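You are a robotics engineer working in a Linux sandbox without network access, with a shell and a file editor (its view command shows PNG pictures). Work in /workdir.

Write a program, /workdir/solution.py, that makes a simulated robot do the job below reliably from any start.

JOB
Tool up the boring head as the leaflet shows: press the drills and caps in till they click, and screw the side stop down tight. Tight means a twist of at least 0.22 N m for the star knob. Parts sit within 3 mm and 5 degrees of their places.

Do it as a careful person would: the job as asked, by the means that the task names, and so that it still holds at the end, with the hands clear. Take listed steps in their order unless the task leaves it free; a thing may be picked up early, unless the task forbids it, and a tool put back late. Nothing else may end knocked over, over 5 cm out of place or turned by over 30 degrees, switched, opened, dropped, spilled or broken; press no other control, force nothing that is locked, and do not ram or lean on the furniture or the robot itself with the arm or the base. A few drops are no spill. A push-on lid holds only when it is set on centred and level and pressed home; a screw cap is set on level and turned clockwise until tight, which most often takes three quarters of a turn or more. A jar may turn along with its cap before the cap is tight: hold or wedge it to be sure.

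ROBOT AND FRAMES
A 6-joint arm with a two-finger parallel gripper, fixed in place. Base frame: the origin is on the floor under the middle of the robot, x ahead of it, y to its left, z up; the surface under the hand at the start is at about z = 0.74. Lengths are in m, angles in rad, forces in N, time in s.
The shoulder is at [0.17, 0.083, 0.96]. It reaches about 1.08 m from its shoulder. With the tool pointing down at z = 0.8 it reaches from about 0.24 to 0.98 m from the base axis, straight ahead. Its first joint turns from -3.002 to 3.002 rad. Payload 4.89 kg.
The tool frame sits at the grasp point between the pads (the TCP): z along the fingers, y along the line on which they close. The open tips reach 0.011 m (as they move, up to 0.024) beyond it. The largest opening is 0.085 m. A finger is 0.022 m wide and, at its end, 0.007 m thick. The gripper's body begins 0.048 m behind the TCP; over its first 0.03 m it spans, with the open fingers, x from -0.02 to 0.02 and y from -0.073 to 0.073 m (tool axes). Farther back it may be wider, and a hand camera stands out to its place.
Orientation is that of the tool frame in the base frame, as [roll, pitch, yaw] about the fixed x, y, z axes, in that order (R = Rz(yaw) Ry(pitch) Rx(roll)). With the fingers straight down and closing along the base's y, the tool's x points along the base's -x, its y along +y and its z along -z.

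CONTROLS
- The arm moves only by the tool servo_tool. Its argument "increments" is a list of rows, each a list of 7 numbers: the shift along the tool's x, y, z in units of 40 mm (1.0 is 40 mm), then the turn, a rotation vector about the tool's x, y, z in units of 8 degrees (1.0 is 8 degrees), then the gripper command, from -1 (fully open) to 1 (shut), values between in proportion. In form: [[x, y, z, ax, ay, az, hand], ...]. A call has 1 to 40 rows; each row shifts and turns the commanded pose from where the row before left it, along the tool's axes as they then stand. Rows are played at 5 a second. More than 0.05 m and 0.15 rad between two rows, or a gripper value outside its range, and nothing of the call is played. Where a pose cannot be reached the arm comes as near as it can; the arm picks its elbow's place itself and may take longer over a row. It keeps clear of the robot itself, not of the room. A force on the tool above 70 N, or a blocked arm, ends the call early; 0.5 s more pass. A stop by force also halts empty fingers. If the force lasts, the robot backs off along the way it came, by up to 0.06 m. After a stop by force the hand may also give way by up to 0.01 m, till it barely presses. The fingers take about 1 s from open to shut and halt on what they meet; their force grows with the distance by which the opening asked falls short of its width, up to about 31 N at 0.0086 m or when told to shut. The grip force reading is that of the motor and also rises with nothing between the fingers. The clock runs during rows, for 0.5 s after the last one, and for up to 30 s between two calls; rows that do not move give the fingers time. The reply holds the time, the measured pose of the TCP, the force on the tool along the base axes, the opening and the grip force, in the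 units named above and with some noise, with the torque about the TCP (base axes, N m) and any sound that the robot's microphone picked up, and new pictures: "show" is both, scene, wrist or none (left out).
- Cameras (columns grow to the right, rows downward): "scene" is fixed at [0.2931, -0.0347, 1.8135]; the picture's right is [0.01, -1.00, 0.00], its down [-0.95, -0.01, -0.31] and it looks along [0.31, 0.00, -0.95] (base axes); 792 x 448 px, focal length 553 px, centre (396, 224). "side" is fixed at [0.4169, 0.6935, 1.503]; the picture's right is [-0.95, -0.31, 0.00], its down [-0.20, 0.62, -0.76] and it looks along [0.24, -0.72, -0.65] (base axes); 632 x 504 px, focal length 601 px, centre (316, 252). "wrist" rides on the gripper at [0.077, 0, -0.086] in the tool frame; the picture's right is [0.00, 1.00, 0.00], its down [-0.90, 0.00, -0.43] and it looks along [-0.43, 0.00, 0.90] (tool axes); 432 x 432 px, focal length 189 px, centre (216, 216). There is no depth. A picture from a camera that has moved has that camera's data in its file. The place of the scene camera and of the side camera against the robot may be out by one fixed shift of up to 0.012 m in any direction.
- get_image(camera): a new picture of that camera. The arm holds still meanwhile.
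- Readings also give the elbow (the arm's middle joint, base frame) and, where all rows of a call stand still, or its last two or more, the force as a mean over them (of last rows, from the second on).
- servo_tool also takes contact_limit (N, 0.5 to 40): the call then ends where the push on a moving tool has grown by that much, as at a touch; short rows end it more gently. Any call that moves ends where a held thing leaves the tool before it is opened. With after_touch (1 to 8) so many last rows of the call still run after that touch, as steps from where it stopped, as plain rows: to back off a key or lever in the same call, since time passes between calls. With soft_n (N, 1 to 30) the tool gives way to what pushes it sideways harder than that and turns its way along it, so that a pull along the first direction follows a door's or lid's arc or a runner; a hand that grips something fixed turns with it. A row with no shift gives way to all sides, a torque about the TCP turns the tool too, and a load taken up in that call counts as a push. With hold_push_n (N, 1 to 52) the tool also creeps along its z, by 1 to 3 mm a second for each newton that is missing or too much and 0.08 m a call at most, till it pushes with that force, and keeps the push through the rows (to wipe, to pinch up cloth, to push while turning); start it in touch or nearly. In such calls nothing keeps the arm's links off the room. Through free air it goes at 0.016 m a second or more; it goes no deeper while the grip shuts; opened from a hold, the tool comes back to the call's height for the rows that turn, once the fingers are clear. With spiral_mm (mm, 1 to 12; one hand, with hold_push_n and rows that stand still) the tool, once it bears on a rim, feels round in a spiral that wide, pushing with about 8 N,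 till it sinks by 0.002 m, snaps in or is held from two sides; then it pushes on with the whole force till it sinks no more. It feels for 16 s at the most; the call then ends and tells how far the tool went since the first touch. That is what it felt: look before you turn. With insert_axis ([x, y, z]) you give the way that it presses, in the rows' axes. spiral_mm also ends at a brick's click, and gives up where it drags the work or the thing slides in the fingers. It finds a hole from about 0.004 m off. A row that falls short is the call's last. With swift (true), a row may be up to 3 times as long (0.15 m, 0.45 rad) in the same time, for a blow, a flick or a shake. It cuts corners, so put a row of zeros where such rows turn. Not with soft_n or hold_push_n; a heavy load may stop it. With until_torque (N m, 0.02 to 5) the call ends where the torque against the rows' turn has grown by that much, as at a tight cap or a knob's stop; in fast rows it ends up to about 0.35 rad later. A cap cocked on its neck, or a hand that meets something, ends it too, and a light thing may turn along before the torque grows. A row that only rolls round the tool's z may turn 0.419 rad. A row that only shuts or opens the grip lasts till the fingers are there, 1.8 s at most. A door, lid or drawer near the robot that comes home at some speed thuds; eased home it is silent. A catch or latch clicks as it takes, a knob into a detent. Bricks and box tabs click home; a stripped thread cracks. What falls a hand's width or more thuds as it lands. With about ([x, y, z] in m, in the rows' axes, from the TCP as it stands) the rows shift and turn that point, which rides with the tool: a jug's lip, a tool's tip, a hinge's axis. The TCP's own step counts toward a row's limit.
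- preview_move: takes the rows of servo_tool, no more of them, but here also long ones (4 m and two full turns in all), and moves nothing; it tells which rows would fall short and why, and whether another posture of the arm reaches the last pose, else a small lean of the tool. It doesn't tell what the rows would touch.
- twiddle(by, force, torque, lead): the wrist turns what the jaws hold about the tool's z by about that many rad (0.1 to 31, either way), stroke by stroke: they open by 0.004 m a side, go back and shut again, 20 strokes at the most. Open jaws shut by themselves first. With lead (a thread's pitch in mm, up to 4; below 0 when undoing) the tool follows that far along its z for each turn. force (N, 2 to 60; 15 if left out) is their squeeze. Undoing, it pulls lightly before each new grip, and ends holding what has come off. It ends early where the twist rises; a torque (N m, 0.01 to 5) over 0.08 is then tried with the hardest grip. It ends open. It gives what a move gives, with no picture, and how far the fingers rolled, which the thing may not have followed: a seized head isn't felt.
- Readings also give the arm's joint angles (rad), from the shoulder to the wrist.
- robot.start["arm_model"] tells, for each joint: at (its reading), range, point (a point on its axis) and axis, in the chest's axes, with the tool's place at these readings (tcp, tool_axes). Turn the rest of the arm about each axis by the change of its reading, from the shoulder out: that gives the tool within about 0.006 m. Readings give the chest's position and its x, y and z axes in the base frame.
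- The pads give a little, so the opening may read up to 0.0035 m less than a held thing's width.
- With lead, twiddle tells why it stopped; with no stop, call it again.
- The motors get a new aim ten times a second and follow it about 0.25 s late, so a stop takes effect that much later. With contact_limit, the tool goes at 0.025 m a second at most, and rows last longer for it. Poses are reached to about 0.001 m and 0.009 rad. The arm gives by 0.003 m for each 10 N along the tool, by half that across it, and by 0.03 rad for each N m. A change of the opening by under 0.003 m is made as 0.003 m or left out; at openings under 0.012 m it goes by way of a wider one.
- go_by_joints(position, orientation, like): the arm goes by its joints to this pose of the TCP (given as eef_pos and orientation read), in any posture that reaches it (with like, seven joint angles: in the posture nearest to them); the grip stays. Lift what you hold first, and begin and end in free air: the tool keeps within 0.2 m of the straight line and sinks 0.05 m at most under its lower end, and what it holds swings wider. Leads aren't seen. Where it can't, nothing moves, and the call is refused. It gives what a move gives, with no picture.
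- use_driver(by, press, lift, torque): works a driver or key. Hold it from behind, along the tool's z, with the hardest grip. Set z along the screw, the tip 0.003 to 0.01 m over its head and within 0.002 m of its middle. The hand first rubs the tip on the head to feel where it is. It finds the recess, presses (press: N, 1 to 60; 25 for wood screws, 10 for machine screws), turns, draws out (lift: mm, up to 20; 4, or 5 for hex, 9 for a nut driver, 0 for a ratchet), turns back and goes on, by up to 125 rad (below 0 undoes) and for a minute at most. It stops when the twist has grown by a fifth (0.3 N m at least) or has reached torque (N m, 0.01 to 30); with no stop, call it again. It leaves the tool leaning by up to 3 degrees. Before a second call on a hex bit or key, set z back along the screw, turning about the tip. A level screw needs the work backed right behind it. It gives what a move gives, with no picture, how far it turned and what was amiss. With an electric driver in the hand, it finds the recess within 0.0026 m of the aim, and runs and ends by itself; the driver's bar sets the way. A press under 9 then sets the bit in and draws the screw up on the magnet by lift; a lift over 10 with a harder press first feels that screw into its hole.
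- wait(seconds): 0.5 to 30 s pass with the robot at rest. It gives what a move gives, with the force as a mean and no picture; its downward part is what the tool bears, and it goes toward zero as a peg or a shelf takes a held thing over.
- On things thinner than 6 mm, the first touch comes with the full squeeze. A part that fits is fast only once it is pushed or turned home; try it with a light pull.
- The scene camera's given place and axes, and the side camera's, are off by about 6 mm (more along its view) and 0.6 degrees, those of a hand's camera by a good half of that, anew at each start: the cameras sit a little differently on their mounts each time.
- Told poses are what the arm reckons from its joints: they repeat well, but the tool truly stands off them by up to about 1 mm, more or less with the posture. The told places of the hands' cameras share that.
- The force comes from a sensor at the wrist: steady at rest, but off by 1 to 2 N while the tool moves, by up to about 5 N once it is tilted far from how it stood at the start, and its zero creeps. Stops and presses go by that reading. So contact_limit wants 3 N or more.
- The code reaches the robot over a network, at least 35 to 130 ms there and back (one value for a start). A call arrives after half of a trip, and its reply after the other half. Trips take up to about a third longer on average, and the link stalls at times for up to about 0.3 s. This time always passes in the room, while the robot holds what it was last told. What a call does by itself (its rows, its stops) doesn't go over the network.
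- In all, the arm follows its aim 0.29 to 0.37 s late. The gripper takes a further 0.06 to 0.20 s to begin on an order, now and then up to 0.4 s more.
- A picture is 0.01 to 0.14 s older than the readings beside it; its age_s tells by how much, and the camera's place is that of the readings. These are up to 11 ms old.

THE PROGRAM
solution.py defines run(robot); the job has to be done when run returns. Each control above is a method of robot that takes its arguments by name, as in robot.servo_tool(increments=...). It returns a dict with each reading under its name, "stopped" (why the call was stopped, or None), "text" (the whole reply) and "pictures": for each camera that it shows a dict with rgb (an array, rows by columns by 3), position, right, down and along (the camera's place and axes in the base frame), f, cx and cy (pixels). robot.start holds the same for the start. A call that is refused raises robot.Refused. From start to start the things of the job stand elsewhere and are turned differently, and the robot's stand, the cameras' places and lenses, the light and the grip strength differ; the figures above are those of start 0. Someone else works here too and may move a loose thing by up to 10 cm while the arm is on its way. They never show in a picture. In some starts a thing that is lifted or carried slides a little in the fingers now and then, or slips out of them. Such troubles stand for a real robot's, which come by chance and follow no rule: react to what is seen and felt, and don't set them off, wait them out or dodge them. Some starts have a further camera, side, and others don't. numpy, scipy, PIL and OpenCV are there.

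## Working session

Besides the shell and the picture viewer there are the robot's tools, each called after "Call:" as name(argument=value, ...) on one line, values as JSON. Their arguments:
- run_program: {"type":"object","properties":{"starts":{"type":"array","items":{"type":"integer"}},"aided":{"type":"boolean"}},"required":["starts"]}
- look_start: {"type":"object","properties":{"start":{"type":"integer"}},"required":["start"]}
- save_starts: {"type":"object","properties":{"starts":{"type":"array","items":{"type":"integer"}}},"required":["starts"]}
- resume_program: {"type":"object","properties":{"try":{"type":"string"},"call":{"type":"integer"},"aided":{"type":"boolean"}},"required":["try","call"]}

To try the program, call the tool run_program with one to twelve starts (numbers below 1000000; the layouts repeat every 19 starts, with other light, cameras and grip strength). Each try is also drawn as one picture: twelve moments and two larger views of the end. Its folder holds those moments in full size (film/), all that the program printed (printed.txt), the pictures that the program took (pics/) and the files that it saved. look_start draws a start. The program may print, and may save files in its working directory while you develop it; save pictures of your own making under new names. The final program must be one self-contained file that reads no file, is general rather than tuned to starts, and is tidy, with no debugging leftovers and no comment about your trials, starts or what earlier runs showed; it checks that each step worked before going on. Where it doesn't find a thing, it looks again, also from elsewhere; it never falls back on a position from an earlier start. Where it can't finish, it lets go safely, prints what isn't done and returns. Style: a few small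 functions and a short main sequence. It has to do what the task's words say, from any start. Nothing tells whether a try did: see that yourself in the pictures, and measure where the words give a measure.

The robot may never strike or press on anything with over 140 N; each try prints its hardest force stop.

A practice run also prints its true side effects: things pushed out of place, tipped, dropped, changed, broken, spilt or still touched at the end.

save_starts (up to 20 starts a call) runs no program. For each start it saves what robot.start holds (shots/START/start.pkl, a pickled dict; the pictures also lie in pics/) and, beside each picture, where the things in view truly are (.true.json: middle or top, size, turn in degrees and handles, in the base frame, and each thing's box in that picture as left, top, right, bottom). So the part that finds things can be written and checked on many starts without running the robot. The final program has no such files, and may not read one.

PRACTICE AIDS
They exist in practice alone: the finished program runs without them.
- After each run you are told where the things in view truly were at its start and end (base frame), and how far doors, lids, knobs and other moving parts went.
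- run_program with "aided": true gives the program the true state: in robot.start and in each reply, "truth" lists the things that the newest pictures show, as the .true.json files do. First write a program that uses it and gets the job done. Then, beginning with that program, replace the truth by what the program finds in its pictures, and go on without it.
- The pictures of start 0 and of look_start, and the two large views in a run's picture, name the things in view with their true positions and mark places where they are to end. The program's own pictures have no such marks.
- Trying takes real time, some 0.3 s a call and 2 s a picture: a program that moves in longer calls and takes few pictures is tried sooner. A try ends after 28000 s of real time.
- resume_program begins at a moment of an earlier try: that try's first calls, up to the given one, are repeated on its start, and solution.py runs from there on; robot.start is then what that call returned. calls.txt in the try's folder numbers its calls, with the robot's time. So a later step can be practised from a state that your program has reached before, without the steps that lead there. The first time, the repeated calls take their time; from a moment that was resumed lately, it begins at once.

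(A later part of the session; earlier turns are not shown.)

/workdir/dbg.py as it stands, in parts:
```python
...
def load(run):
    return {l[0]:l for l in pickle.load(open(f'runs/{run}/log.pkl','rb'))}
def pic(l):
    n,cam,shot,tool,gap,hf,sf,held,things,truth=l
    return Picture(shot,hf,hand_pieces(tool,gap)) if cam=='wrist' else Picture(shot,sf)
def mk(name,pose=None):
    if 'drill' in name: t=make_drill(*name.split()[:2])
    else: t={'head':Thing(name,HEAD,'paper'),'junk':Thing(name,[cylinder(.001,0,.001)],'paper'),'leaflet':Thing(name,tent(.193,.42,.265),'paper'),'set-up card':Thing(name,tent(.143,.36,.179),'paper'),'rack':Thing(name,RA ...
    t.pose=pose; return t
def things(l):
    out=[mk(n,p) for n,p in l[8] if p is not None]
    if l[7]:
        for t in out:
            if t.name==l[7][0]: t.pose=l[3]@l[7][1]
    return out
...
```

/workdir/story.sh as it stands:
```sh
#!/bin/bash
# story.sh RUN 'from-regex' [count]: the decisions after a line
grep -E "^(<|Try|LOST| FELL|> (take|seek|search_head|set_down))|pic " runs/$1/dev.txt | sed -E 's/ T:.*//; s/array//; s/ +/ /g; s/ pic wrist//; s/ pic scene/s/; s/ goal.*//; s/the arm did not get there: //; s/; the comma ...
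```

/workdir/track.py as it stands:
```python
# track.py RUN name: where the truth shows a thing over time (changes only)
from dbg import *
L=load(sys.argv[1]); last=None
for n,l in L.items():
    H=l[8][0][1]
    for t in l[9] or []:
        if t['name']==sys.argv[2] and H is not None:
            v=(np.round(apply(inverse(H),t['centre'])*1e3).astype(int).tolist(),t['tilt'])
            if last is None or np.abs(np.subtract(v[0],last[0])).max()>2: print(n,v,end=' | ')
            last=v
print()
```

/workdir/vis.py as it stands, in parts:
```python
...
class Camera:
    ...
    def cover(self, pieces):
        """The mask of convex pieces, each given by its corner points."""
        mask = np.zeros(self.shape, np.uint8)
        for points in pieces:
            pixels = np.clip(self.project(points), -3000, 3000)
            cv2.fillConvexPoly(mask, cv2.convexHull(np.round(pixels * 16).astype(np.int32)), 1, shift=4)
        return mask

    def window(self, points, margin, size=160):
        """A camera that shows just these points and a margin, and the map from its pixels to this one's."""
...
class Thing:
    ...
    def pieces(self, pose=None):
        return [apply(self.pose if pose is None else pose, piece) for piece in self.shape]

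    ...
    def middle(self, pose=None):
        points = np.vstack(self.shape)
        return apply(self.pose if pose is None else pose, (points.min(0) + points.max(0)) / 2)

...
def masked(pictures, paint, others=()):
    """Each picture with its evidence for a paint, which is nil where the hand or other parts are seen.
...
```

Call:
run_program(starts=[114,115,116,117,118,127,128,129,130,131,132,126], aided=true)

```text
start 114: the program ran to its end; ended at 788 s after 276 calls; force stops 1, the hardest at 153 N; side effects: none; picture: runs/023_start114/film.png
truly, at the start (base frame, m): side stop middle [0.539, -0.009, 0.754], turned -24.0 degrees; thick black drill middle [0.75, 0.244, 0.786], turned -90.0 degrees; medium orange drill middle [0.75, -0.302, 0.786], turned -90.0 degrees; blanking cap middle [0.764, 0.153, 0.75], turned 39.0 degrees; thin orange drill middle [0.75, 0.202, 0.786], turned -90.0 degrees; thin black drill middle [0.75, -0.386, 0.786], turned -90.0 degrees; blanking cap middle [0.611, -0.071, 0.75], turned 56.0 degrees; medium black drill middle [0.75, 0.328, 0.786], turned -90.0 degrees; thick orange drill middle [0.75, -0.344, 0.786], turned -90.0 degrees; star knob middle [0.574, -0.14, 0.756], turned 132.0 degrees
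truly, at the end (base frame, m): side stop middle [0.725, -0.189, 0.812], turned -90.0 degrees; thick black drill middle [0.725, 0.09, 0.84], turned -90.0 degrees; medium orange drill middle [0.725, 0.058, 0.84], turned -165.0 degrees; blanking cap middle [0.725, 0.026, 0.817], turned 64.0 degrees; thin orange drill middle [0.725, -0.006, 0.84], turned -108.0 degrees; thin black drill middle [0.725, -0.038, 0.84], turned -163.0 degrees; blanking cap middle [0.725, -0.07, 0.817], turned -27.0 degrees; medium black drill middle [0.725, -0.102, 0.84], turned -44.0 degrees; thick orange drill middle [0.725, -0.134, 0.84], turned -156.0 degrees; star knob middle [0.725, -0.197, 0.832], turned 9.0 degrees; leaflet middle [0.974, -0.254, 0.873], turned -105.0 degrees
Try 1: the medium black drill has slipped.
Try 1: the arm did not get there: stopped in row 3: the force on the tool passed its limit at 153 N (the readings are from after the stop); the commanded pose is now the measured one.
Try 2: the thin orange drill is not where it was.
Try 1: the first cap is not properly in the fingers.
Try 1: the arm did not get there: stopped in row 11: the held thing left the tool; the commanded pose is now the measured one.
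The head is tooled up.

start 115: the program ran to its end; ended at 845 s after 289 calls; force stops 0; side effects: none; picture: runs/023_start115/film.png
truly, at the start (base frame, m): side stop middle [0.725, 0.116, 0.754], turned 30.0 degrees; thick black drill middle [0.9, 0.294, 0.786], turned -90.0 degrees; medium orange drill middle [0.9, -0.252, 0.786], turned -90.0 degrees; blanking cap middle [0.984, 0.267, 0.75], turned -115.0 degrees; thin orange drill middle [0.9, 0.252, 0.786], turned -90.0 degrees; thin black drill middle [0.9, -0.336, 0.786], turned -90.0 degrees; blanking cap middle [0.978, -0.006, 0.75], turned -123.0 degrees; medium black drill middle [0.9, 0.378, 0.786], turned -90.0 degrees; thick orange drill middle [0.9, -0.294, 0.786], turned -90.0 degrees; star knob middle [0.791, -0.392, 0.756], turned 76.0 degrees
truly, at the end (base frame, m): side stop middle [0.875, -0.139, 0.812], turned -90.0 degrees; thick black drill middle [0.875, 0.14, 0.84], turned -168.0 degrees; medium orange drill middle [0.875, 0.108, 0.84], turned 178.0 degrees; blanking cap middle [0.875, 0.076, 0.817], turned 71.0 degrees; thin orange drill middle [0.875, 0.044, 0.84], turned -91.0 degrees; thin black drill middle [0.875, 0.012, 0.84], turned 179.0 degrees; blanking cap middle [0.875, -0.02, 0.817], turned 64.0 degrees; medium black drill middle [0.875, -0.052, 0.84], turned -30.0 degrees; thick orange drill middle [0.875, -0.084, 0.84], turned -1.0 degrees; star knob middle [0.875, -0.147, 0.832], turned -17.0 degrees; leaflet middle [1.173, -0.179, 0.873], turned -82.0 degrees
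Try 1: the thick black drill has slipped.
Try 1: the arm did not get there: stopped in row 19: the held thing left the tool; the commanded pose is now the measured one.
Try 2: the arm did not get there: stopped in row 30: the held thing left the tool; the commanded pose is now the measured one.
The head is tooled up.

start 116: the program ran to its end; ended at 671 s after 219 calls; force stops 0; side effects: none; picture: runs/023_start116/film.png
truly, at the start (base frame, m): side stop middle [0.646, 0.045, 0.754], turned -37.0 degrees; thick black drill middle [0.9, 0.294, 0.786], turned -90.0 degrees; medium orange drill middle [0.9, -0.252, 0.786], turned -90.0 degrees; blanking cap middle [0.783, 0.297, 0.75], turned 87.0 degrees; thin orange drill middle [0.9, 0.252, 0.786], turned -90.0 degrees; thin black drill middle [0.9, -0.336, 0.786], turned -90.0 degrees; blanking cap middle [0.819, -0.501, 0.75], turned -3.0 degrees; medium black drill middle [0.9, 0.378, 0.786], turned -90.0 degrees; thick orange drill middle [0.9, -0.294, 0.786], turned -90.0 degrees; star knob middle [0.99, -0.286, 0.756], turned 169.0 degrees
truly, at the end (base frame, m): side stop middle [0.875, -0.139, 0.812], turned -90.0 degrees; thick black drill middle [0.875, 0.14, 0.84], turned -91.0 degrees; medium orange drill middle [0.875, 0.108, 0.84], turned 179.0 degrees; blanking cap middle [0.875, 0.076, 0.817], turned -18.0 degrees; thin orange drill middle [0.875, 0.044, 0.84], turned -89.0 degrees; thin black drill middle [0.875, 0.012, 0.84], turned -164.0 degrees; blanking cap middle [0.875, -0.02, 0.817], turned -13.0 degrees; medium black drill middle [0.875, -0.052, 0.84], turned -31.0 degrees; thick orange drill middle [0.875, -0.084, 0.84], turned -168.0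 degrees; star knob middle [0.876, -0.145, 0.832], turned 125.0 degrees; leaflet middle [1.156, -0.189, 0.873], turned -91.0 degrees
The head is tooled up.

start 117: the program ran to its end; ended at 826 s after 275 calls; force stops 0; side effects: none; picture: runs/023_start117/film.png
truly, at the start (base frame, m): side stop middle [0.73, 0.318, 0.754], turned -168.0 degrees; thick black drill middle [0.9, 0.394, 0.786], turned -90.0 degrees; medium orange drill middle [0.9, -0.152, 0.786], turned -90.0 degrees; blanking cap middle [0.72, 0.115, 0.75], turned -63.0 degrees; thin orange drill middle [0.9, 0.352, 0.786], turned -90.0 degrees; thin black drill middle [0.9, -0.236, 0.786], turned -90.0 degrees; blanking cap middle [1.0, -0.002, 0.75], turned -80.0 degrees; medium black drill middle [0.9, 0.478, 0.786], turned -90.0 degrees; thick orange drill middle [0.9, -0.194, 0.786], turned -90.0 degrees; star knob middle [1.013, -0.157, 0.756], turned 13.0 degrees
truly, at the end (base frame, m): side stop middle [0.875, -0.039, 0.812], turned -90.0 degrees; thick black drill middle [0.875, 0.24, 0.84], turned -90.0 degrees; medium orange drill middle [0.875, 0.208, 0.84], turned -166.0 degrees; blanking cap middle [0.875, 0.176, 0.817], turned 0.0 degrees; thin orange drill middle [0.875, 0.144, 0.84], turned -90.0 degrees; thin black drill middle [0.875, 0.112, 0.84], turned 180.0 degrees; blanking cap middle [0.875, 0.08, 0.817], turned -139.0 degrees; medium black drill middle [0.875, 0.048, 0.84], turned -31.0 degrees; thick orange drill middle [0.875, 0.016, 0.84], turned -150.0 degrees; star knob middle [0.874, -0.045, 0.832], turned -135.0 degrees; leaflet middle [1.169, -0.075, 0.873], turned -96.0 degrees
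Try 1: the arm did not get there: stopped in row 5: the held thing left the tool; the commanded pose is now the measured one.
Try 2: the arm did not get there: stopped in row 22: the held thing left the tool; the commanded pose is now the measured one.
Try 1: the arm did not get there: stopped in row 7: the held thing left the tool; the commanded pose is now the measured one.
The head is tooled up.

start 118: the program ran to its end; ended at 714 s after 233 calls; force stops 0; side effects: none; picture: runs/023_start118/film.png
truly, at the start (base frame, m): side stop middle [0.868, -0.005, 0.754], turned -17.0 degrees; thick black drill middle [0.8, 0.294, 0.786], turned -90.0 degrees; medium orange drill middle [0.8, -0.252, 0.786], turned -90.0 degrees; blanking cap middle [0.884, 0.231, 0.75], turned -141.0 degrees; thin orange drill middle [0.8, 0.252, 0.786], turned -90.0 degrees; thin black drill middle [0.8, -0.336, 0.786], turned -90.0 degrees; blanking cap middle [0.675, -0.175, 0.75], turned 55.0 degrees; medium black drill middle [0.8, 0.378, 0.786], turned -90.0 degrees; thick orange drill middle [0.8, -0.294, 0.786], turned -90.0 degrees; star knob middle [0.892, -0.205, 0.756], turned 93.0 degrees
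truly, at the end (base frame, m): side stop middle [0.775, -0.139, 0.812], turned -90.0 degrees; thick black drill middle [0.775, 0.14, 0.84], turned 135.0 degrees; medium orange drill middle [0.775, 0.108, 0.84], turned -18.0 degrees; blanking cap middle [0.775, -0.02, 0.817], turned 156.0 degrees; thin orange drill middle [0.775, 0.044, 0.84], turned 151.0 degrees; thin black drill middle [0.775, 0.012, 0.84], turned -16.0 degrees; blanking cap middle [0.775, 0.076, 0.817], turned -139.0 degrees; medium black drill middle [0.775, -0.052, 0.84], turned 131.0 degrees; thick orange drill middle [0.775, -0.084, 0.84], turned -87.0 degrees; star knob middle [0.775, -0.147, 0.832], turned -17.0 degrees; leaflet middle [1.066, -0.209, 0.873], turned -94.0 degrees
Try 1: the arm did not get there: stopped in row 17: the held thing left the tool; the commanded pose is now the measured one.
The head is tooled up.

start 127: the program ran to its end; ended at 781 s after 250 calls; force stops 0; side effects: none; picture: runs/023_start127/film.png
truly, at the start (base frame, m): side stop middle [0.584, 0.459, 0.754], turned -117.0 degrees; thick black drill middle [0.8, 0.394, 0.786], turned -90.0 degrees; medium orange drill middle [0.8, -0.152, 0.786], turned -90.0 degrees; blanking cap middle [0.874, 0.137, 0.75], turned 13.0 degrees; thin orange drill middle [0.8, 0.352, 0.786], turned -90.0 degrees; thin black drill middle [0.8, -0.236, 0.786], turned -90.0 degrees; blanking cap middle [0.865, 0.051, 0.75], turned -121.0 degrees; medium black drill middle [0.8, 0.478, 0.786], turned -90.0 degrees; thick orange drill middle [0.8, -0.194, 0.786], turned -90.0 degrees; star knob middle [0.717, 0.018, 0.756], turned 167.0 degrees
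truly, at the end (base frame, m): side stop middle [0.775, -0.039, 0.812], turned -90.0 degrees; thick black drill middle [0.775, 0.24, 0.84], turned -92.0 degrees; medium orange drill middle [0.775, 0.208, 0.84], turned -18.0 degrees; blanking cap middle [0.775, 0.08, 0.817], turned -81.0 degrees; thin orange drill middle [0.775, 0.144, 0.84], turned -90.0 degrees; thin black drill middle [0.775, 0.112, 0.84], turned -15.0 degrees; blanking cap middle [0.775, 0.176, 0.817], turned -46.0 degrees; medium black drill middle [0.775, 0.048, 0.84], turned -44.0 degrees; thick orange drill middle [0.775, 0.016, 0.84], turned -93.0 degrees; star knob middle [0.775, -0.045, 0.832], turned 167.0 degrees; leaflet middle [1.034, -0.05, 0.873], turned -85.0 degrees
Try 1: the second cap is not where it was.
The head is tooled up.

start 128: the program ran to its end; ended at 671 s after 206 calls; force stops 0; side effects: none; picture: runs/023_start128/film.png
truly, at the start (base frame, m): side stop middle [0.834, 0.134, 0.754], turned 170.0 degrees; thick black drill middle [0.75, 0.394, 0.786], turned -90.0 degrees; medium orange drill middle [0.75, -0.152, 0.786], turned -90.0 degrees; blanking cap middle [0.856, 0.364, 0.75], turned -39.0 degrees; thin orange drill middle [0.75, 0.352, 0.786], turned -90.0 degrees; thin black drill middle [0.75, -0.236, 0.786], turned -90.0 degrees; blanking cap middle [0.826, -0.187, 0.75], turned -14.0 degrees; medium black drill middle [0.75, 0.478, 0.786], turned -90.0 degrees; thick orange drill middle [0.75, -0.194, 0.786], turned -90.0 degrees; star knob middle [0.669, 0.142, 0.756], turned 47.0 degrees
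truly, at the end (base frame, m): side stop middle [0.725, -0.039, 0.812], turned -90.0 degrees; thick black drill middle [0.725, 0.24, 0.84], turned -90.0 degrees; medium orange drill middle [0.725, 0.208, 0.84], turned -166.0 degrees; blanking cap middle [0.725, 0.176, 0.817], turned -6.0 degrees; thin orange drill middle [0.725, 0.144, 0.84], turned -90.0 degrees; thin black drill middle [0.725, 0.112, 0.84], turned 180.0 degrees; blanking cap middle [0.725, 0.08, 0.817], turned 1.0 degrees; medium black drill middle [0.725, 0.048, 0.84], turned -60.0 degrees; thick orange drill middle [0.725, 0.016, 0.84], turned -150.0 degrees; star knob middle [0.725, -0.047, 0.832], turned 7.0 degrees; leaflet middle [1.017, -0.048, 0.873], turned -90.0 degrees
The head is tooled up.

start 129: the program ran to its end; ended at 763 s after 249 calls; force stops 0; side effects: none; picture: runs/023_start129/film.png
truly, at the start (base frame, m): side stop middle [0.418, 0.804, 0.754], turned -4.0 degrees; thick black drill middle [0.428, 0.632, 0.786], turned -45.0 degrees; medium orange drill middle [0.814, 0.246, 0.786], turned -45.0 degrees; blanking cap middle [0.562, 0.642, 0.75], turned 43.0 degrees; thin orange drill middle [0.458, 0.603, 0.786], turned -45.0 degrees; thin black drill middle [0.874, 0.187, 0.786], turned -45.0 degrees; blanking cap middle [0.628, 0.263, 0.75], turned 12.0 degrees; medium black drill middle [0.369, 0.692, 0.786], turned -45.0 degrees; thick orange drill middle [0.844, 0.217, 0.786], turned -45.0 degrees; star knob middle [0.584, 0.354, 0.756], turned 96.0 degrees
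truly, at the end (base frame, m): side stop middle [0.717, 0.309, 0.812], turned -45.0 degrees; thick black drill middle [0.52, 0.506, 0.84], turned -47.0 degrees; medium orange drill middle [0.542, 0.483, 0.84], turned 47.0 degrees; blanking cap middle [0.565, 0.461, 0.817], turned 4.0 degrees; thin orange drill middle [0.587, 0.438, 0.84], turned -44.0 degrees; thin black drill middle [0.61, 0.415, 0.84], turned -44.0 degrees; blanking cap middle [0.633, 0.393, 0.817], turned 59.0 degrees; medium black drill middle [0.655, 0.37, 0.84], turned 1.0 degrees; thick orange drill middle [0.678, 0.347, 0.84], turned -46.0 degrees; star knob middle [0.723, 0.304, 0.832], turned 125.0 degrees; leaflet middle [0.887, 0.39, 0.873], turned -48.0 degrees
Try 1: the arm did not get there: stopped in row 5: the held thing left the tool; the commanded pose is now the measured one.
Try 1: the arm did not get there: stopped in row 9: the held thing left the tool; the commanded pose is now the measured one.
The head is tooled up.

start 130: the program ran to its end; ended at 696 s after 227 calls; force stops 0; side effects: none; picture: runs/023_start130/film.png
truly, at the start (base frame, m): side stop middle [0.72, 0.3, 0.754], turned 149.0 degrees; thick black drill middle [0.9, 0.344, 0.786], turned -90.0 degrees; medium orange drill middle [0.9, -0.202, 0.786], turned -90.0 degrees; blanking cap middle [0.97, 0.085, 0.75], turned -123.0 degrees; thin orange drill middle [0.9, 0.302, 0.786], turned -90.0 degrees; thin black drill middle [0.9, -0.286, 0.786], turned -90.0 degrees; blanking cap middle [0.978, 0.004, 0.75], turned -155.0 degrees; medium black drill middle [0.9, 0.428, 0.786], turned -90.0 degrees; thick orange drill middle [0.9, -0.244, 0.786], turned -90.0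 degrees; star knob middle [0.65, -0.134, 0.756], turned 113.0 degrees
truly, at the end (base frame, m): side stop middle [0.875, -0.089, 0.812], turned -90.0 degrees; thick black drill middle [0.875, 0.19, 0.84], turned -89.0 degrees; medium orange drill middle [0.875, 0.158, 0.84], turned -45.0 degrees; blanking cap middle [0.875, 0.126, 0.817], turned -105.0 degrees; thin orange drill middle [0.875, 0.094, 0.84], turned -90.0 degrees; thin black drill middle [0.875, 0.062, 0.84], turned -91.0 degrees; blanking cap middle [0.875, 0.03, 0.817], turned 168.0 degrees; medium black drill middle [0.875, -0.002, 0.84], turned -31.0 degrees; thick orange drill middle [0.875, -0.034, 0.84], turned -90.0 degrees; star knob middle [0.876, -0.095, 0.832], turned 154.0 degrees; leaflet middle [1.154, -0.146, 0.873], turned -103.0 degrees
The head is tooled up.

start 131: the program ran to its end; ended at 880 s after 231 calls; force stops 0; side effects: none; picture: runs/023_start131/film.png
truly, at the start (base frame, m): side stop middle [0.739, 0.398, 0.754], turned 125.0 degrees; thick black drill middle [0.9, 0.344, 0.786], turned -90.0 degrees; medium orange drill middle [0.9, -0.202, 0.786], turned -90.0 degrees; blanking cap middle [0.967, 0.245, 0.75], turned -169.0 degrees; thin orange drill middle [0.9, 0.302, 0.786], turned -90.0 degrees; thin black drill middle [0.9, -0.286, 0.786], turned -90.0 degrees; blanking cap middle [0.771, -0.249, 0.75], turned -98.0 degrees; medium black drill middle [0.9, 0.428, 0.786], turned -90.0 degrees; thick orange drill middle [0.9, -0.244, 0.786], turned -90.0 degrees; star knob middle [0.97, -0.352, 0.756], turned -56.0 degrees
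truly, at the end (base frame, m): side stop middle [0.739, 0.398, 0.754], turned 125.0 degrees; thick black drill middle [0.875, 0.19, 0.84], turned -90.0 degrees; medium orange drill middle [0.875, 0.158, 0.84], turned 1.0 degrees; blanking cap middle [1.109, 0.149, 0.75], turned 54.0 degrees; thin orange drill middle [0.875, 0.094, 0.84], turned -91.0 degrees; thin black drill middle [0.875, 0.062, 0.84], turned 1.0 degrees; blanking cap middle [0.771, -0.249, 0.75], turned -98.0 degrees; medium black drill middle [0.875, -0.002, 0.84], turned -31.0 degrees; thick orange drill middle [0.875, -0.034, 0.84], turned -53.0 degrees; star knob middle [0.97, -0.352, 0.756], turned -56.0 degrees; set-up card middle [1.111, 0.339, 0.829], turned -102.0 degrees; leaflet middle [1.16, -0.147, 0.873], turned -94.0 degrees
 the arm did not get there: stopped in row 15: the held thing left the tool; the commanded pose is now the measured one.
Try 2: there is no way to grip the first cap.
Try 3: there is no way to grip the first cap.
Try 4: there is no way to grip the first cap.
Try 5: there is no way to grip the first cap.
Try 6: there is no way to grip the first cap.
Try 7: there is no way to grip the first cap.
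Try 8: there is no way to grip the first cap.
Try 9: there is no way to grip the first cap.
Try 10: there is no way to grip the first cap.
Try 11: there is no way to grip the first cap.
Try 12: there is no way to grip the first cap.
Try 13: there is no way to grip the first cap.
Try 14: there is no way to grip the first cap.
Try 15: there is no way to grip the first cap.
Try 16: there is no way to grip the first cap.
Stopped: 16 tries failed. Not fitted: first cap, second cap, side stop, star knob.

start 132: the program ran to its end; ended at 910 s after 298 calls; force stops 0; side effects: none; picture: runs/023_start132/film.png
truly, at the start (base frame, m): side stop middle [0.758, 0.076, 0.754], turned 8.0 degrees; thick black drill middle [0.9, 0.394, 0.786], turned -90.0 degrees; medium orange drill middle [0.9, -0.152, 0.786], turned -90.0 degrees; blanking cap middle [0.939, 0.444, 0.75], turned -115.0 degrees; thin orange drill middle [0.9, 0.352, 0.786], turned -90.0 degrees; thin black drill middle [0.9, -0.236, 0.786], turned -90.0 degrees; blanking cap middle [0.994, 0.12, 0.75], turned -11.0 degrees; medium black drill middle [0.9, 0.478, 0.786], turned -90.0 degrees; thick orange drill middle [0.9, -0.194, 0.786], turned -90.0 degrees; star knob middle [0.819, -0.041, 0.756], turned -115.0 degrees
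truly, at the end (base frame, m): side stop middle [0.875, -0.039, 0.812], turned -90.0 degrees; thick black drill middle [0.875, 0.24, 0.84], turned -87.0 degrees; medium orange drill middle [0.875, 0.208, 0.84], turned -165.0 degrees; blanking cap middle [0.875, 0.176, 0.817], turned 89.0 degrees; thin orange drill middle [0.875, 0.144, 0.84], turned -91.0 degrees; thin black drill middle [0.875, 0.112, 0.84], turned 177.0 degrees; blanking cap middle [0.875, 0.08, 0.817], turned -179.0 degrees; medium black drill middle [0.875, 0.048, 0.84], turned -12.0 degrees; thick orange drill middle [0.875, 0.016, 0.84], turned -150.0 degrees; star knob middle [0.874, -0.047, 0.832], turned -64.0 degrees; leaflet middle [1.169, -0.054, 0.873], turned -82.0 degrees
Try 1: the first cap is not properly in the fingers.
Try 2: the first cap is not properly in the fingers.
Try 1: the arm did not get there: stopped in row 22: the held thing left the tool; the commanded pose is now the measured one.
Try 2: the arm did not get there: stopped in row 18: the held thing left the tool; the commanded pose is now the measured one.
The head is tooled up.

start 126: the program ran to its end; ended at 1376 s after 515 calls; force stops 0; side effects: none; picture: runs/023_start126/film.png
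truly, at the start (base frame, m): side stop middle [0.614, 0.448, 0.754], turned 95.0 degrees; thick black drill middle [0.85, 0.394, 0.786], turned -90.0 degrees; medium orange drill middle [0.85, -0.152, 0.786], turned -90.0 degrees; blanking cap middle [0.935, 0.38, 0.75], turned 42.0 degrees; thin orange drill middle [0.85, 0.352, 0.786], turned -90.0 degrees; thin black drill middle [0.85, -0.236, 0.786], turned -90.0 degrees; blanking cap middle [0.741, 0.021, 0.75], turned 127.0 degrees; medium black drill middle [0.85, 0.478, 0.786], turned -90.0 degrees; thick orange drill middle [0.85, -0.194, 0.786], turned -90.0 degrees; star knob middle [0.716, 0.125, 0.756], turned 172.0 degrees
truly, at the end (base frame, m): side stop middle [0.614, 0.448, 0.754], turned 95.0 degrees; thick black drill middle [0.825, 0.24, 0.84], turned 168.0 degrees; medium orange drill middle [0.85, -0.152, 0.786], turned -90.0 degrees; blanking cap middle [0.935, 0.38, 0.75], turned 42.0 degrees; thin orange drill middle [0.85, 0.352, 0.786], turned -90.0 degrees; thin black drill middle [0.85, -0.236, 0.786], turned -90.0 degrees; blanking cap middle [0.741, 0.021, 0.75], turned 127.0 degrees; medium black drill middle [0.85, 0.478, 0.786], turned -90.0 degrees; thick orange drill middle [0.697, -0.195, 0.779], turned -81.0 degrees; star knob middle [0.716, 0.125, 0.756], turned 172.0 degrees; set-up card middle [1.155, 0.301, 0.829], turned -69.0 degrees
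 row 12: the held thing left the tool; the commanded pose is now the measured one.
Try 4: the thick orange drill has slipped.
Try 5: there is no way to grip the thick orange drill.
Try 6: the thick orange drill could not be made out.
Try 7: the thick orange drill could not be made out.
Try 8: the thick orange drill could not be made out.
Try 9: the thick orange drill could not be made out.
Try 10: the thick orange drill could not be made out.
Try 11: there is no room to look from.
Try 12: there is no room to look from.
Try 13: there is no room to look from.
Try 14: there is no room to look from.
Try 15: the thick orange drill could not be made out.
Try 16: the thick orange drill is not properly in the fingers.
Stopped: 16 tries failed. Not fitted: thick orange drill, medium orange drill, medium black drill, thin orange drill, thin black drill, first cap, second cap, side stop, star knob.
```

```bash
cd /workdir; n=$(grep -n "passed its limit" runs/023_start114/dev.txt | head -1 | cut -d: -f1); sed -n "$((n-75)),$((n+22))p" runs/023_start114/dev.txt | grep -vE "^> (locate|settle|still)" | cut -c1-175 | sed -E 's/err=.* a=/a=/; s/array//'; OMP_NUM_THREADS=1 python track.py 023_start114 "thin orange drill"; OMP_NUM_THREADS=1 python track.py 023_start114 "medium black drill"
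```

```text
  62 servo n=1  t=144 p=[0.7494, -0.3013, 0.8186] a=0.007 gap=18.7 F=[0, 0, -1]   T:inhand err tool[-0.3, -0.2, -0.0] tilt 0 yaw -90.0
  63 servo n=39  t=153 p=[0.7266, 0.0584, 0.8751] a=0.003 gap=18.7 F=[0, 0, -1]   T:inhand err tool[-0.9, -0.1, 0.5] tilt 0 yaw -165.0
  64 servo n=1 {'contact_limit': 8} t=155 p=[0.7253, 0.059, 0.8441] a=0.003 gap=18.7 F=[0, 0, 1] row 1: TOUCH  T:inhand err tool[-0.5, 0.1, 0.5] tilt 0 ya
> let_go 
  65 servo n=1  t=156 p=[0.7245, 0.0588, 0.844] a=0.008 gap=26.8 F=[0, 1, 0]  
  66 servo n=2  t=157 p=[0.7249, 0.0587, 0.9165] a=0.008 gap=26.8 F=[0, 0, 0]  
> press medium orange drill
  67 servo n=1  t=158 p=[0.7244, 0.0588, 0.917] a=0.000 gap=0.0 F=[0, 1, 0]  
  68 servo n=2  t=160 p=[0.7245, 0.0588, 0.9201] a=0.003 gap=0.0 F=[0, 1, 0]  
  69 servo n=1 {'contact_limit': 25} t=162 p=[0.7243, 0.0586, 0.9034] a=0.007 gap=0.0 F=[0, 1, 4] row 1: TOUCH snap
  70 servo n=1  t=162 p=[0.7243, 0.0586, 0.9186] a=0.008 gap=0.0 F=[0, 0, 0]  
< press -0.0013 (([0.7243, 0.0585, 0.8417]), 0)
> bring medium black drill
> next_move medium black drill
< last=True leans 0 0 width 18.8 open 34.8 goal [ 0.7249 -0.1015  0.8027] cpu 0.1
> take medium black drill
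  71 servo n=29  t=169 p=[0.7496, 0.3288, 0.8592] a=0.009 gap=34.8 F=[0, 0, 0]  
  72 pic wrist
< still_there 1.0 (([0.7502, 0.3292, 0.786 ]), 0)
  73 servo n=2 {'contact_limit': 8} t=173 p=[0.75, 0.3294, 0.7885] a=0.006 gap=34.8 F=[0, 0, 0]  
  74 servo n=1  t=174 p=[0.7502, 0.3289, 0.7885] a=0.007 gap=18.7 F=[0, -2, 1]  
  75 servo n=1  t=175 p=[0.7496, 0.3302, 0.8187] a=0.009 gap=12.8 F=[0, 0, 0]   T:inhand err tool[-0.3, -2.2, 30.2] tilt 1 yaw -74.0
< take TROUBLE the medium black drill has slipped
< bring TROUBLE the medium black drill has slipped
Try 1: the medium black drill has slipped.
> recover 
  76 servo n=1  t=176 p=[0.7501, 0.3292, 0.8184] a=0.004 gap=7.7 F=[0, 0, 0]   T:inhand err tool[0.4, -0.5, 29.9] tilt 0 yaw -74.0
> set_down 
  77 servo n=1 {'contact_limit': 5} t=177 p=[0.75, 0.3291, 0.8184] a=0.000 gap=7.7 F=[0, 0, 0] row 1: TOUCH  T:inhand err tool[0.2, -0.4, 29.9] tilt 0 y
> let_go 
  78 servo n=1  t=178 p=[0.7497, 0.33, 0.8182] a=0.001 gap=15.6 F=[0, 1, 0]  
  79 servo n=2  t=179 p=[0.7501, 0.3303, 0.8887] a=0.000 gap=15.6 F=[0, 0, 0]  
> bring medium black drill
  80 servo n=8  t=181 p=[0.7627, 0.3671, 0.9007] a=0.004 gap=15.6 F=[0, 0, 0]  
  81 pic wrist
  82 servo n=11  t=186 p=[0.7444, 0.338, 0.8722] a=0.002 gap=15.6 F=[0, 0, 0]  
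  83 pic wrist
< settle 0.8637 (([0.7502, 0.3292, 0.786 ]), 0)
< locate  (([0.7502, 0.3292, 0.786 ]), 0)
> next_move medium black drill
< last=True leans 0 0 width 18.8 open 34.8 goal [ 0.7249 -0.1015  0.8027] cpu 0.1
> take medium black drill
  84 servo n=18  t=194 p=[0.7498, 0.3289, 0.8605] a=0.005 gap=34.8 F=[0, 1, 0]  
  85 pic wrist
< still_there 1.0 (([0.7502, 0.3292, 0.786 ]), 0)
  86 servo n=2 {'contact_limit': 8} t=198 p=[0.7499, 0.3287, 0.7893] a=0.005 gap=34.8 F=[0, 1, 0]  
  87 servo n=1  t=199 p=[0.7501, 0.3287, 0.7896] a=0.008 gap=18.7 F=[0, 0, 0]  
  88 servo n=1  t=200 p=[0.7504, 0.3287, 0.819] a=0.010 gap=18.7 F=[0, 1, -1]   T:inhand err tool[1.0, -0.8, -0.6] tilt 0 yaw -74.0
  89 servo n=40  t=209 p=[0.707, -0.1012, 0.8735] a=0.005 gap=18.7 F=[0, 1, -1]   T:inhand err tool[1.0, -0.8, -0.1] tilt 0 yaw -44.0
  90 servo n=2  t=210 p=[0.7246, -0.1015, 0.8734] a=0.005 gap=18.7 F=[0, 1, -1]   T:inhand err tool[1.1, -0.1, -0.2] tilt 0 yaw -44.0
  91 servo n=1 {'contact_limit': 8} t=212 p=[0.7254, -0.102, 0.8448] a=0.005 gap=18.7 F=[0, 1, 0] row 1: TOUCH  T:inhand err tool[0.5, -0.1, 0.2] tilt 0 y
> let_go 
  92 servo n=1  t=213 p=[0.7253, -0.102, 0.8448] a=0.000 gap=26.8 F=[0, 1, 0]  
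  93 servo n=2  t=214 p=[0.7258, -0.1018, 0.9169] a=0.000 gap=26.4 F=[0, 1, -1]  
> press medium black drill
  94 servo n=1  t=215 p=[0.7258, -0.102, 0.9162] a=0.009 gap=0.0 F=[0, 1, -1]  
  95 servo n=2  t=216 p=[0.7257, -0.1019, 0.9192] a=0.012 gap=0.0 F=[0, 0, 0]  
  96 servo n=1 {'contact_limit': 25} t=218 p=[0.7251, -0.1014, 0.9032] a=0.009 gap=0.0 F=[1, 1, 2] row 1: TOUCH snap
  97 servo n=1  t=219 p=[0.7247, -0.1016, 0.9195] a=0.012 gap=0.0 F=[0, 0, -1]  
< press -0.0015 (([ 0.7249, -0.1015,  0.8417]), 0)
> bring thin orange drill
> next_move thin orange drill
< last=True leans 0 0 width 18.8 open 34.8 goal [ 0.7246 -0.0055  0.8027] cpu 0.1
> take thin orange drill
  98 servo n=14  t=223 p=[0.7507, 0.2031, 0.8604] a=0.013 gap=34.8 F=[0, 1, 0]  
  99 pic wrist
< still_there 1.0 (([0.751 , 0.2032, 0.786 ]), 0)
  100 servo n=2 {'contact_limit': 8} t=226 p=[0.7509, 0.2032, 0.7893] a=0.006 gap=34.8 F=[0, 0, 0]  
  101 servo n=1  t=228 p=[0.751, 0.2033, 0.7895] a=0.005 gap=18.7 F=[0, 0, 1]  
  102 servo n=1  t=229 p=[0.75, 0.2032, 0.8198] a=0.005 gap=18.7 F=[0, 0, 0]   T:inhand err tool[0.9, -0.6, 15.3] tilt 0 yaw -85.0
  103 servo n=31  t=230 p=[0.7099, 0.1293, 0.8433] a=0.352 gap=5.9 F=[0, 2, 0] row 3: the force on the tool passed its limit at 153 N (the readings a
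< bring TROUBLE the arm did not get there: stopped in row 3: the force on the tool passed its limit at 153 N (the readings are from after the stop); the commanded pose is now 
Try 1: the arm did not get there: stopped in row 3: the force on the tool passed its limit at 153 N (the readings are from after the stop); the commanded pose is now the measu
> recover 
  104 servo n=1  t=231 p=[0.7098, 0.1281, 0.8427] a=0.032 gap=0.0 F=[0, 0, 0]   T:inhand err tool[-102.4, 17.4, 21.6] tilt 14 yaw 105.0
> find_fallen 
  105 servo n=2  t=232 p=[0.7111, 0.1276, 0.9024] a=0.031 gap=0.0 F=[0, 1, 0]  
  106 servo n=10  t=235 p=[0.7665, 0.1373, 0.9173] a=0.004 gap=85.1 F=[0, 0, 0]  
  107 pic wrist
> bring thin orange drill
> search_head thin orange drill
  108 servo n=11  t=239 p=[0.724, 0.0084, 0.92] a=0.004 gap=85.1 F=[0, 0, 0]  
  109 pic wrist
  110 servo n=10  t=242 p=[0.6798, -0.0521, 0.8967] a=0.003 gap=85.1 F=[1, 1, 0]  
  111 pic wrist
  112 servo n=5  t=244 p=[0.776, -0.0517, 0.925] a=0.003 gap=85.1 F=[0, 1, 0]  
  113 pic wrist
  114 servo n=10  t=246 p=[0.7254, -0.1127, 0.9203] a=0.006 gap=85.1 F=[1, 1, 0]  
  115 pic wrist
< search_head 1.0 (([0.752 , 0.1932, 0.7981]), 21)
< locate  (([0.752 , 0.1932, 0.7981]), 21)
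> next_move thin orange drill
2 ([36, 245, 46], 0) | 14 ([26, 223, 44], 0) | 107 ([27, 232, 46], 15) | 109 ([26, 214, 46], 14) | 115 ([24, 232, 47], 15) | 117 ([26, 223, 44], 0) | 136 ([0, 15, 98], 0) | 
2 ([37, 371, 46], 0) | 14 ([27, 349, 44], 0) | 99 ([0, -81, 98], 0) | 
```

```bash
cd /workdir && n=$(grep -n "held thing left" runs/023_start131/dev.txt | head -1 | cut -d: -f1); sed -n "$((n-14)),$((n+1))p" runs/023_start131/dev.txt | grep -vE "^> (locate|settle|still)" | cut -c1-150 | sed -E 's/err=.* a=/a=/; s/array//'; OMP_NUM_THREADS=1 python track.py 023_start126 "thick orange drill"; ./story.sh 023_start126 "take thick orange" 110 | sed 's/thick orange drill/X/g' | cut -c1-3000
```

```text
> next_move thick orange drill
< last=True leans 0 0 width 18.8 open 34.8 goal [ 0.8752 -0.0344  0.8012] cpu 0.1
> take thick orange drill
  45 servo n=23  t=115 p=[0.8984, -0.2446, 0.8601] a=0.003 gap=34.8 F=[0, 1, 1]  
  46 pic wrist
< still_there 1.0 (([ 0.8998, -0.2442,  0.786 ]), 0)
  47 servo n=2 {'contact_limit': 8} t=119 p=[0.8992, -0.2442, 0.7894] a=0.003 gap=34.8 F=[0, 1, 0]  
  48 servo n=1  t=120 p=[0.8992, -0.2441, 0.7896] a=0.003 gap=18.8 F=[0, 1, 0]  
  49 servo n=1  t=121 p=[0.8994, -0.2439, 0.8195] a=0.003 gap=14.4 F=[0, 1, 0]   T:inhand err tool[-16.4, 4.4, 24.9] tilt 29 yaw 
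< take TROUBLE the thick orange drill has slipped
< bring TROUBLE the thick orange drill has slipped
Try 1: the thick orange drill has slipped.
> recover 
  50 servo n=1  t=122 p=[0.8996, -0.244, 0.8193] a=0.000 gap=0.0 F=[0, 1, 0] row 1: the held thing left the tool; the commanded 
> find_fallen 
2 ([28, -314, 46], 0) | 14 ([25, -321, 45], 0) | 118 ([-129, -321, 38], 0) | 
> take X| 70|< still_there 1.0 (([ 0.8496, -0.1954, 0.786 ]), 0)|Try 1: the X has slipped.|> set_down | 79|> search_head X| 81| 83| 85| 87|< search_head 0.0 None|> seek X| 89s|< seek (([ 0.8586, -0.2027, 0.779 ]), 0)| 91| 94|< settle 0.673 (([ 0.8492, -0.1959, 0.8008]), 165)|< locate (([ 0.8492, -0.1959, 0.8008]), 165)|< last=False leans 45 44 width 24.3 open 40.3|> take X| 97|< still_there 1.0 (([ 0.8492, -0.1959, 0.8008]), 165)|Try 2: the X is not properly in the fingers.|> set_down | 106| 108|< settle 0.6758 (([ 0.8484, -0.1962, 0.8026]), 173)|< locate (([ 0.8484, -0.1962, 0.8026]), 173)|< last=False leans 0 0 width 18.8 open 34.8|> take X| 110|< still_there 1.0 (([ 0.8484, -0.1962, 0.8026]), 173)|Try 3: stopped in row 12: the held thing left the tool| 118| 120| 122|< settle 0.7907 (([ 0.6967, -0.194 , 0.7782]), 5)|< locate (([ 0.6967, -0.194 , 0.7782]), 5)|< last=True leans 0 5 width 18.8 open 34.8|> take X| 124|< still_there 1.0 (([ 0.6975, -0.1943, 0.7782]), 5)|Try 4: the X has slipped.|> set_down | 133| 135|< settle 0.6423 (([ 0.8305, -0.2407, 0.7495]), 93)|< locate (([ 0.8305, -0.2407, 0.7495]), 93)|< next_move X|Try 5: there is no way to grip the X.| 138|> search_head X| 140| 142| 144| 146|< search_head 0.0 None|> seek X| 148s|< seek (([ 0.6976, -0.2002, 0.779 ]), 0)| 150| 152| 154| 156|< locate X|Try 6: the X could not be made out.|> search_head X| 159| 161| 163| 165|< search_head 0.0 None|>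 seek X| 167s|< seek (([0.4398, 0.6187, 0.7495]), 93)| 169| 171| 174|> search_head X| 176| 178| 180| 182|< search_head 0.0 None|> seek X| 184s| 186s|< seek (([0.4314, 0.0786, 0.7495]), 93)| 188|> search_head X| 190| 192| 194| 196|< search_head 0.0 None|> seek X| 198s| 200s|< seek (([0.4377, 0.0664, 0.779 ]), 0)|< locate X|Try 7: the X could not be made out.| 203| 205|> search_head X| 207| 209| 211| 213|< search_head 0.0 None|
```

```bash
cd /workdir && cat > tv.py <<'E'
# tv.py RUN name n...: crops round the TRUE place of a thing, with masked evidence (+ bit evidence) and the believed pose
from dbg import *
run,name,*ns=sys.argv[1:]; L=load(run); ims=[]; S=200
for n in map(int,ns):
    l=L[n]; p=pic(l); T=things(l); th=next((t for t in T if t.name==name),None)
    tr=[t for t in l[9] or [] if t['name']==name or name[-3:]==t['name'][-3:]=='cap']
    if th and len(tr)>1: tr.sort(key=lambda t:np.linalg.norm(t['centre']-th.middle()))
    m=np.array(tr[0]['centre']) if tr else th.middle()
    cam,aff=p.window(np.array([m]),0.07,S); w=lambda a: cv2.warpAffine(a,aff,(S,S),flags=cv2.INTER_LINEAR|cv2.WARP_INVERSE_MAP)
    ev=masked([p],mk(name).paint,[t for t in T if t.name!=name])[0][1]
    g=cv2.cvtColor(((w(ev)+1)*127).astype(np.uint8),cv2.COLOR_GRAY2BGR)
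    if th:
        for pc in th.pieces(): cv2.drawContours(g,cv2.findContours(cam.cover([pc]),cv2.RETR_LIST,cv2.CHAIN_APPROX_NONE)[0],-1,(0,0,255),1)
    im=cv2.convertScaleAbs(w(l[2]['rgb'][:,:,::-1].copy()),alpha=1.1); cv2.putText(im,str(n),(3,14),0,0.5,(0,255,255),1)
    ims.append(np.vstack([im,g]))
while len(ims)>7 and len(ims)%7: ims.append(ims[0]*0)
cv2.imwrite('v/a.png',np.vstack([np.hstack(ims[i:i+7]) for i in range(0,len(ims),7)]))
E
OMP_NUM_THREADS=1 python tv.py 023_start126 "thick orange drill" 70 79 89 91 94 106 108 120 122 124 133 135 150 152; grep -A7 "Try 3" runs/023_start126/dev.txt | head -0; n=$(grep -n " 124 pic" runs/023_start126/dev.txt | cut -d: -f1); sed -n "$n,$((n+22))p" runs/023_start126/dev.txt | cut -c1-160 | sed -E 's/err=.* a=/a=/; s/array//'
```

```text
  124 pic wrist
< still_there 1.0 (([ 0.6975, -0.1943,  0.7782]), 5)
  125 servo n=2 {'contact_limit': 8} t=325 p=[0.6972, -0.195, 0.7802] a=0.005 gap=34.7 F=[0, 0, 0]  
  126 servo n=1  t=326 p=[0.6972, -0.1951, 0.7801] a=0.005 gap=18.9 F=[-1, 0, 0]  
  127 servo n=1  t=327 p=[0.6969, -0.1948, 0.8098] a=0.005 gap=14.7 F=[-1, 0, 0]   T:inhand err tool[1.1, 0.1, 28.9] tilt 1 yaw -81.0
< take TROUBLE the thick orange drill has slipped
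< bring TROUBLE the thick orange drill has slipped
Try 4: the thick orange drill has slipped.
> recover 
  128 servo n=1  t=328 p=[0.6972, -0.195, 0.8099] a=0.000 gap=14.7 F=[-1, 0, 0]   T:inhand err tool[0.4, 0.3, 29.0] tilt 1 yaw -81.0
> set_down 
  129 servo n=1 {'contact_limit': 5} t=329 p=[0.6974, -0.1952, 0.8098] a=0.002 gap=14.7 F=[0, 0, 0] row 1: TOUCH  T:inhand err tool[0.7, 0
> let_go 
  130 servo n=1  t=330 p=[0.6973, -0.1952, 0.8098] a=0.000 gap=22.3 F=[-1, 0, 0]  
  131 servo n=2  t=331 p=[0.6974, -0.1949, 0.8798] a=0.002 gap=22.8 F=[-1, 0, 0]  
> bring thick orange drill
> locate thick orange drill
  132 servo n=7  t=334 p=[0.7189, -0.1826, 0.899] a=0.005 gap=22.3 F=[-1, 0, 0]  
  133 pic wrist
  134 servo n=11  t=338 p=[0.7022, -0.1832, 0.8725] a=0.005 gap=22.3 F=[0, 0, 0]  
  135 pic wrist
> settle thick orange drill
< settle 0.6423 (([ 0.8305, -0.2407,  0.7495]), 93)
```

View /workdir/v/a.png

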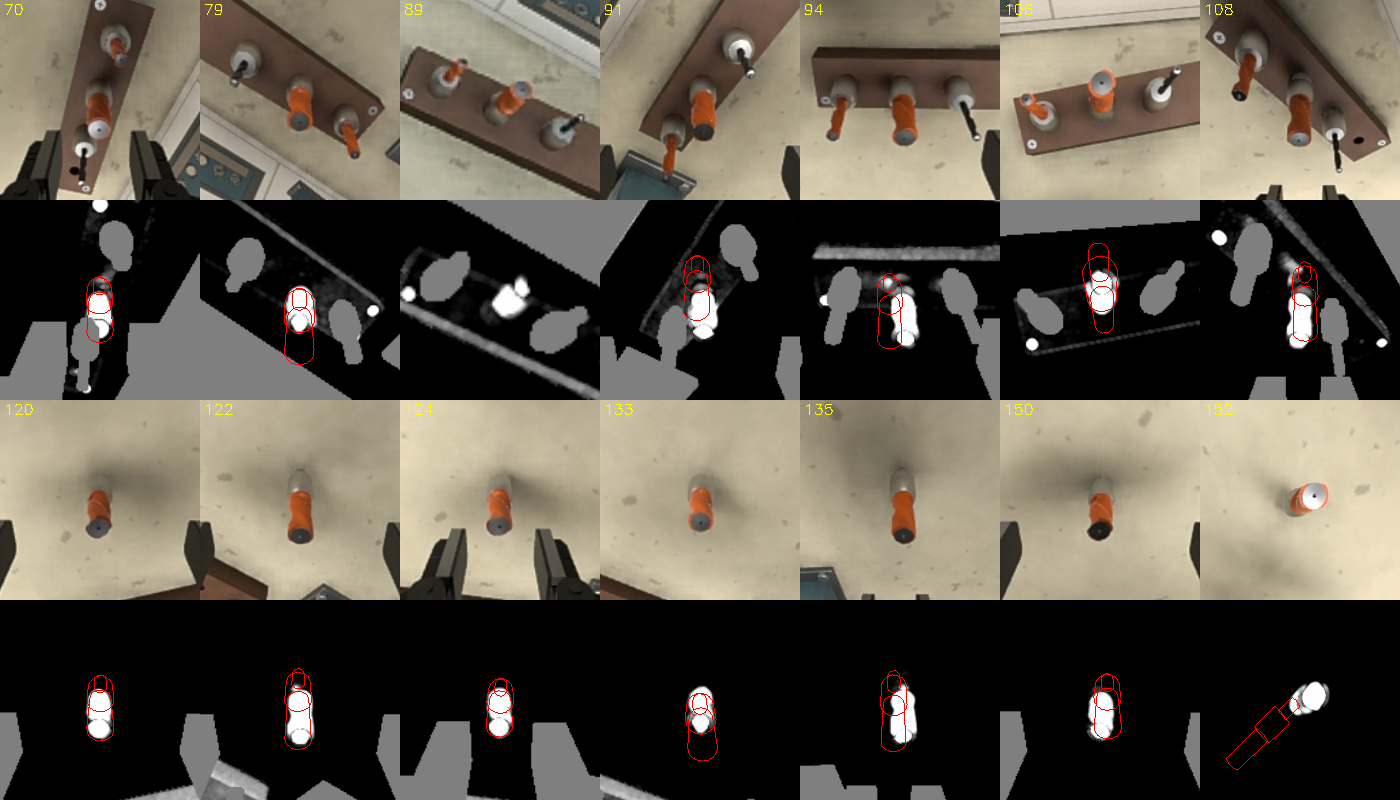

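```bash
cd /workdir && cat t_drop2.py | head -50; cat slips.py; python slips.py 017 020 022 023 | tail -12 | cut -c1-600
```

```text
from dbg import *
C=pickle.load(open('drops.pkl','rb'))
ims=[];lab=[]
for s,name,key in [(12,'thin orange','close'),(14,'thin black','close'),(14,'medium orange','close'),(4,'thin black','close'),(8,'thick black','close'),(0,'thin black','close'),(17,'thin orange','close'),(13,'medium black','close'),(14,'thin orange','high'),(5,'thick orange','high'),(8,'medium black','high'),(2,'thin orange','high')]:
    c=next(c for c in C if c['s']==s and c['name'].startswith(name)); l=c[key] if key!='close' else c['close'][0]
    p=pic(l); part=mk(c['name']); others=[t for t in things(l) if t.name!=c['name']]
    f=search(part,p,others,lambda q:distance(q,c['centre'])<0.04)
    cam,aff=p.window(np.array([c['centre']]),0.06,260)
    w=lambda a,f=cv2.INTER_CUBIC: cv2.warpAffine(a,aff,(260,260),flags=f|cv2.WARP_INVERSE_MAP)
    ev=cv2.cvtColor(((w(masked([p],'drill',others)[0][1],cv2.INTER_LINEAR)+1)*127).astype(np.uint8),cv2.COLOR_GRAY2BGR)
    if f:
        cn,_=cv2.findContours(cam.cover(part.pieces(f[0][1])),cv2.RETR_LIST,cv2.CHAIN_APPROX_NONE); cv2.drawContours(ev,cn,-1,(0,0,255),1)
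    ims+=[cv2.convertScaleAbs(w(l[2]['rgb'][:,:,::-1].copy()),alpha=1.3),ev]; lab+=[f'{s} {name}',f'{f[0][0]:.2f}' if f else '']
mont.mont(ims,'v/a.png',6,1.0,lab)
# natural slips: where the tool was (head frame, mm) -> where the part truly ended
import sys,re,glob,pickle,os
from vis import *
for d in sorted(sum([glob.glob(f'runs/{r}_start*') for r in sys.argv[1:]],[])):
    if not os.path.exists(d+'/dev.txt'): continue
    T=open(d+'/dev.txt').read(); m=re.search(r'< survey \[(.*?)\] (\S+)',T)
    if not m: continue
    h=np.array(m.group(1).split(),float); H=flat(h[0],h[1],float(m.group(2))*DEG); out=[]; name=''; log=None
    f=lambda p:str(np.round(apply(inverse(H),p)*1e3).astype(int).tolist()).replace(' ','')
    lines=T.split('\n')
    for i,l in enumerate(lines):
        if l.startswith('> take'): name=l[7:]
        if 'left the tool' in l and l.startswith('  ') and 'p=' in l:
            p=np.array(eval(re.search(r'p=(\[.*?\])',l).group(1))); n=int(l.split()[0])
            e=next((x for x in lines[i:i+120] if x.startswith('< settle') or x.startswith('< locate')),'')
            mm=re.search(r'array\(\[(.*?)\]\), (\d+)',e)
            out.append(''.join(w[0] for w in name.split())+f(p)+'->'+(f(np.array(eval(mm[1])))+mm[2] if mm else '?'))
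    if out: print(d[5:],T.count('> take'),' '.join(out))
022_start50 42 tbd[-2,-5,84]->[-29,-27,68]90
022_start53 36 mbd[-120,-119,27]->[-135,-114,10]90
022_start56 47 tbd[-151,123,72]->[-157,194,10]93 tod[128,-214,62]->[120,-215,10]93 mod[26,-280,79]->[14,-270,29]143 mod[-154,79,135]->[-170,80,39]0 mod[-110,80,134]->[-96,159,10]90 mbd[-88,-363,79]->[-21,-364,38]6 fc[-170,-127,79]->[-136,-222,16]0 fc[-109,-43,80]->[119,-7,10]90 sk[-110,-174,105]->[-115,-176,16]0
022_start57 41 tbd[-168,209,21]->[-183,204,10]93 tod[-110,-145,79]->[-114,-212,41]168 mbd[-159,156,86]->[-129,156,10]90 mbd[-121,143,198]->[-222,159,10]90 tod[-22,17,130]->[-23,17,97]0 sc[-78,-280,79]->[-40,-326,10]90 sk[-111,-165,71]->[-120,-113,16]0
023_start114 18 sk[-110,-175,105]->[-116,-266,16]0
023_start115 18 tod[-110,-145,79]->[-138,-164,10]93 tod[-5,-130,132]->[-110,-58,10]93
023_start117 18 sc[116,-109,136]->[79,-59,10]90 sc[-71,-56,149]->[-88,-73,10]90 ss[-131,58,55]->[-137,120,14]0
023_start118 14 sc[-129,-74,74]->[-70,-36,10]90
023_start126 8 tbd[-1,112,134]->[95,137,10]93 tod[-140,-322,103]->[-128,-321,38]5
023_start129 14 sc[-118,-191,59]->[-144,-146,10]90 ss[-26,395,74]->[8,404,14]0
023_start131 8 tod[25,-322,79]->[35,-331,49]35 fc[17,80,198]->[234,71,10]90
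023_start132 18 sc[-170,-164,74]->[-154,-138,10]90 sc[-109,-135,80]->[-109,-178,16]0
```

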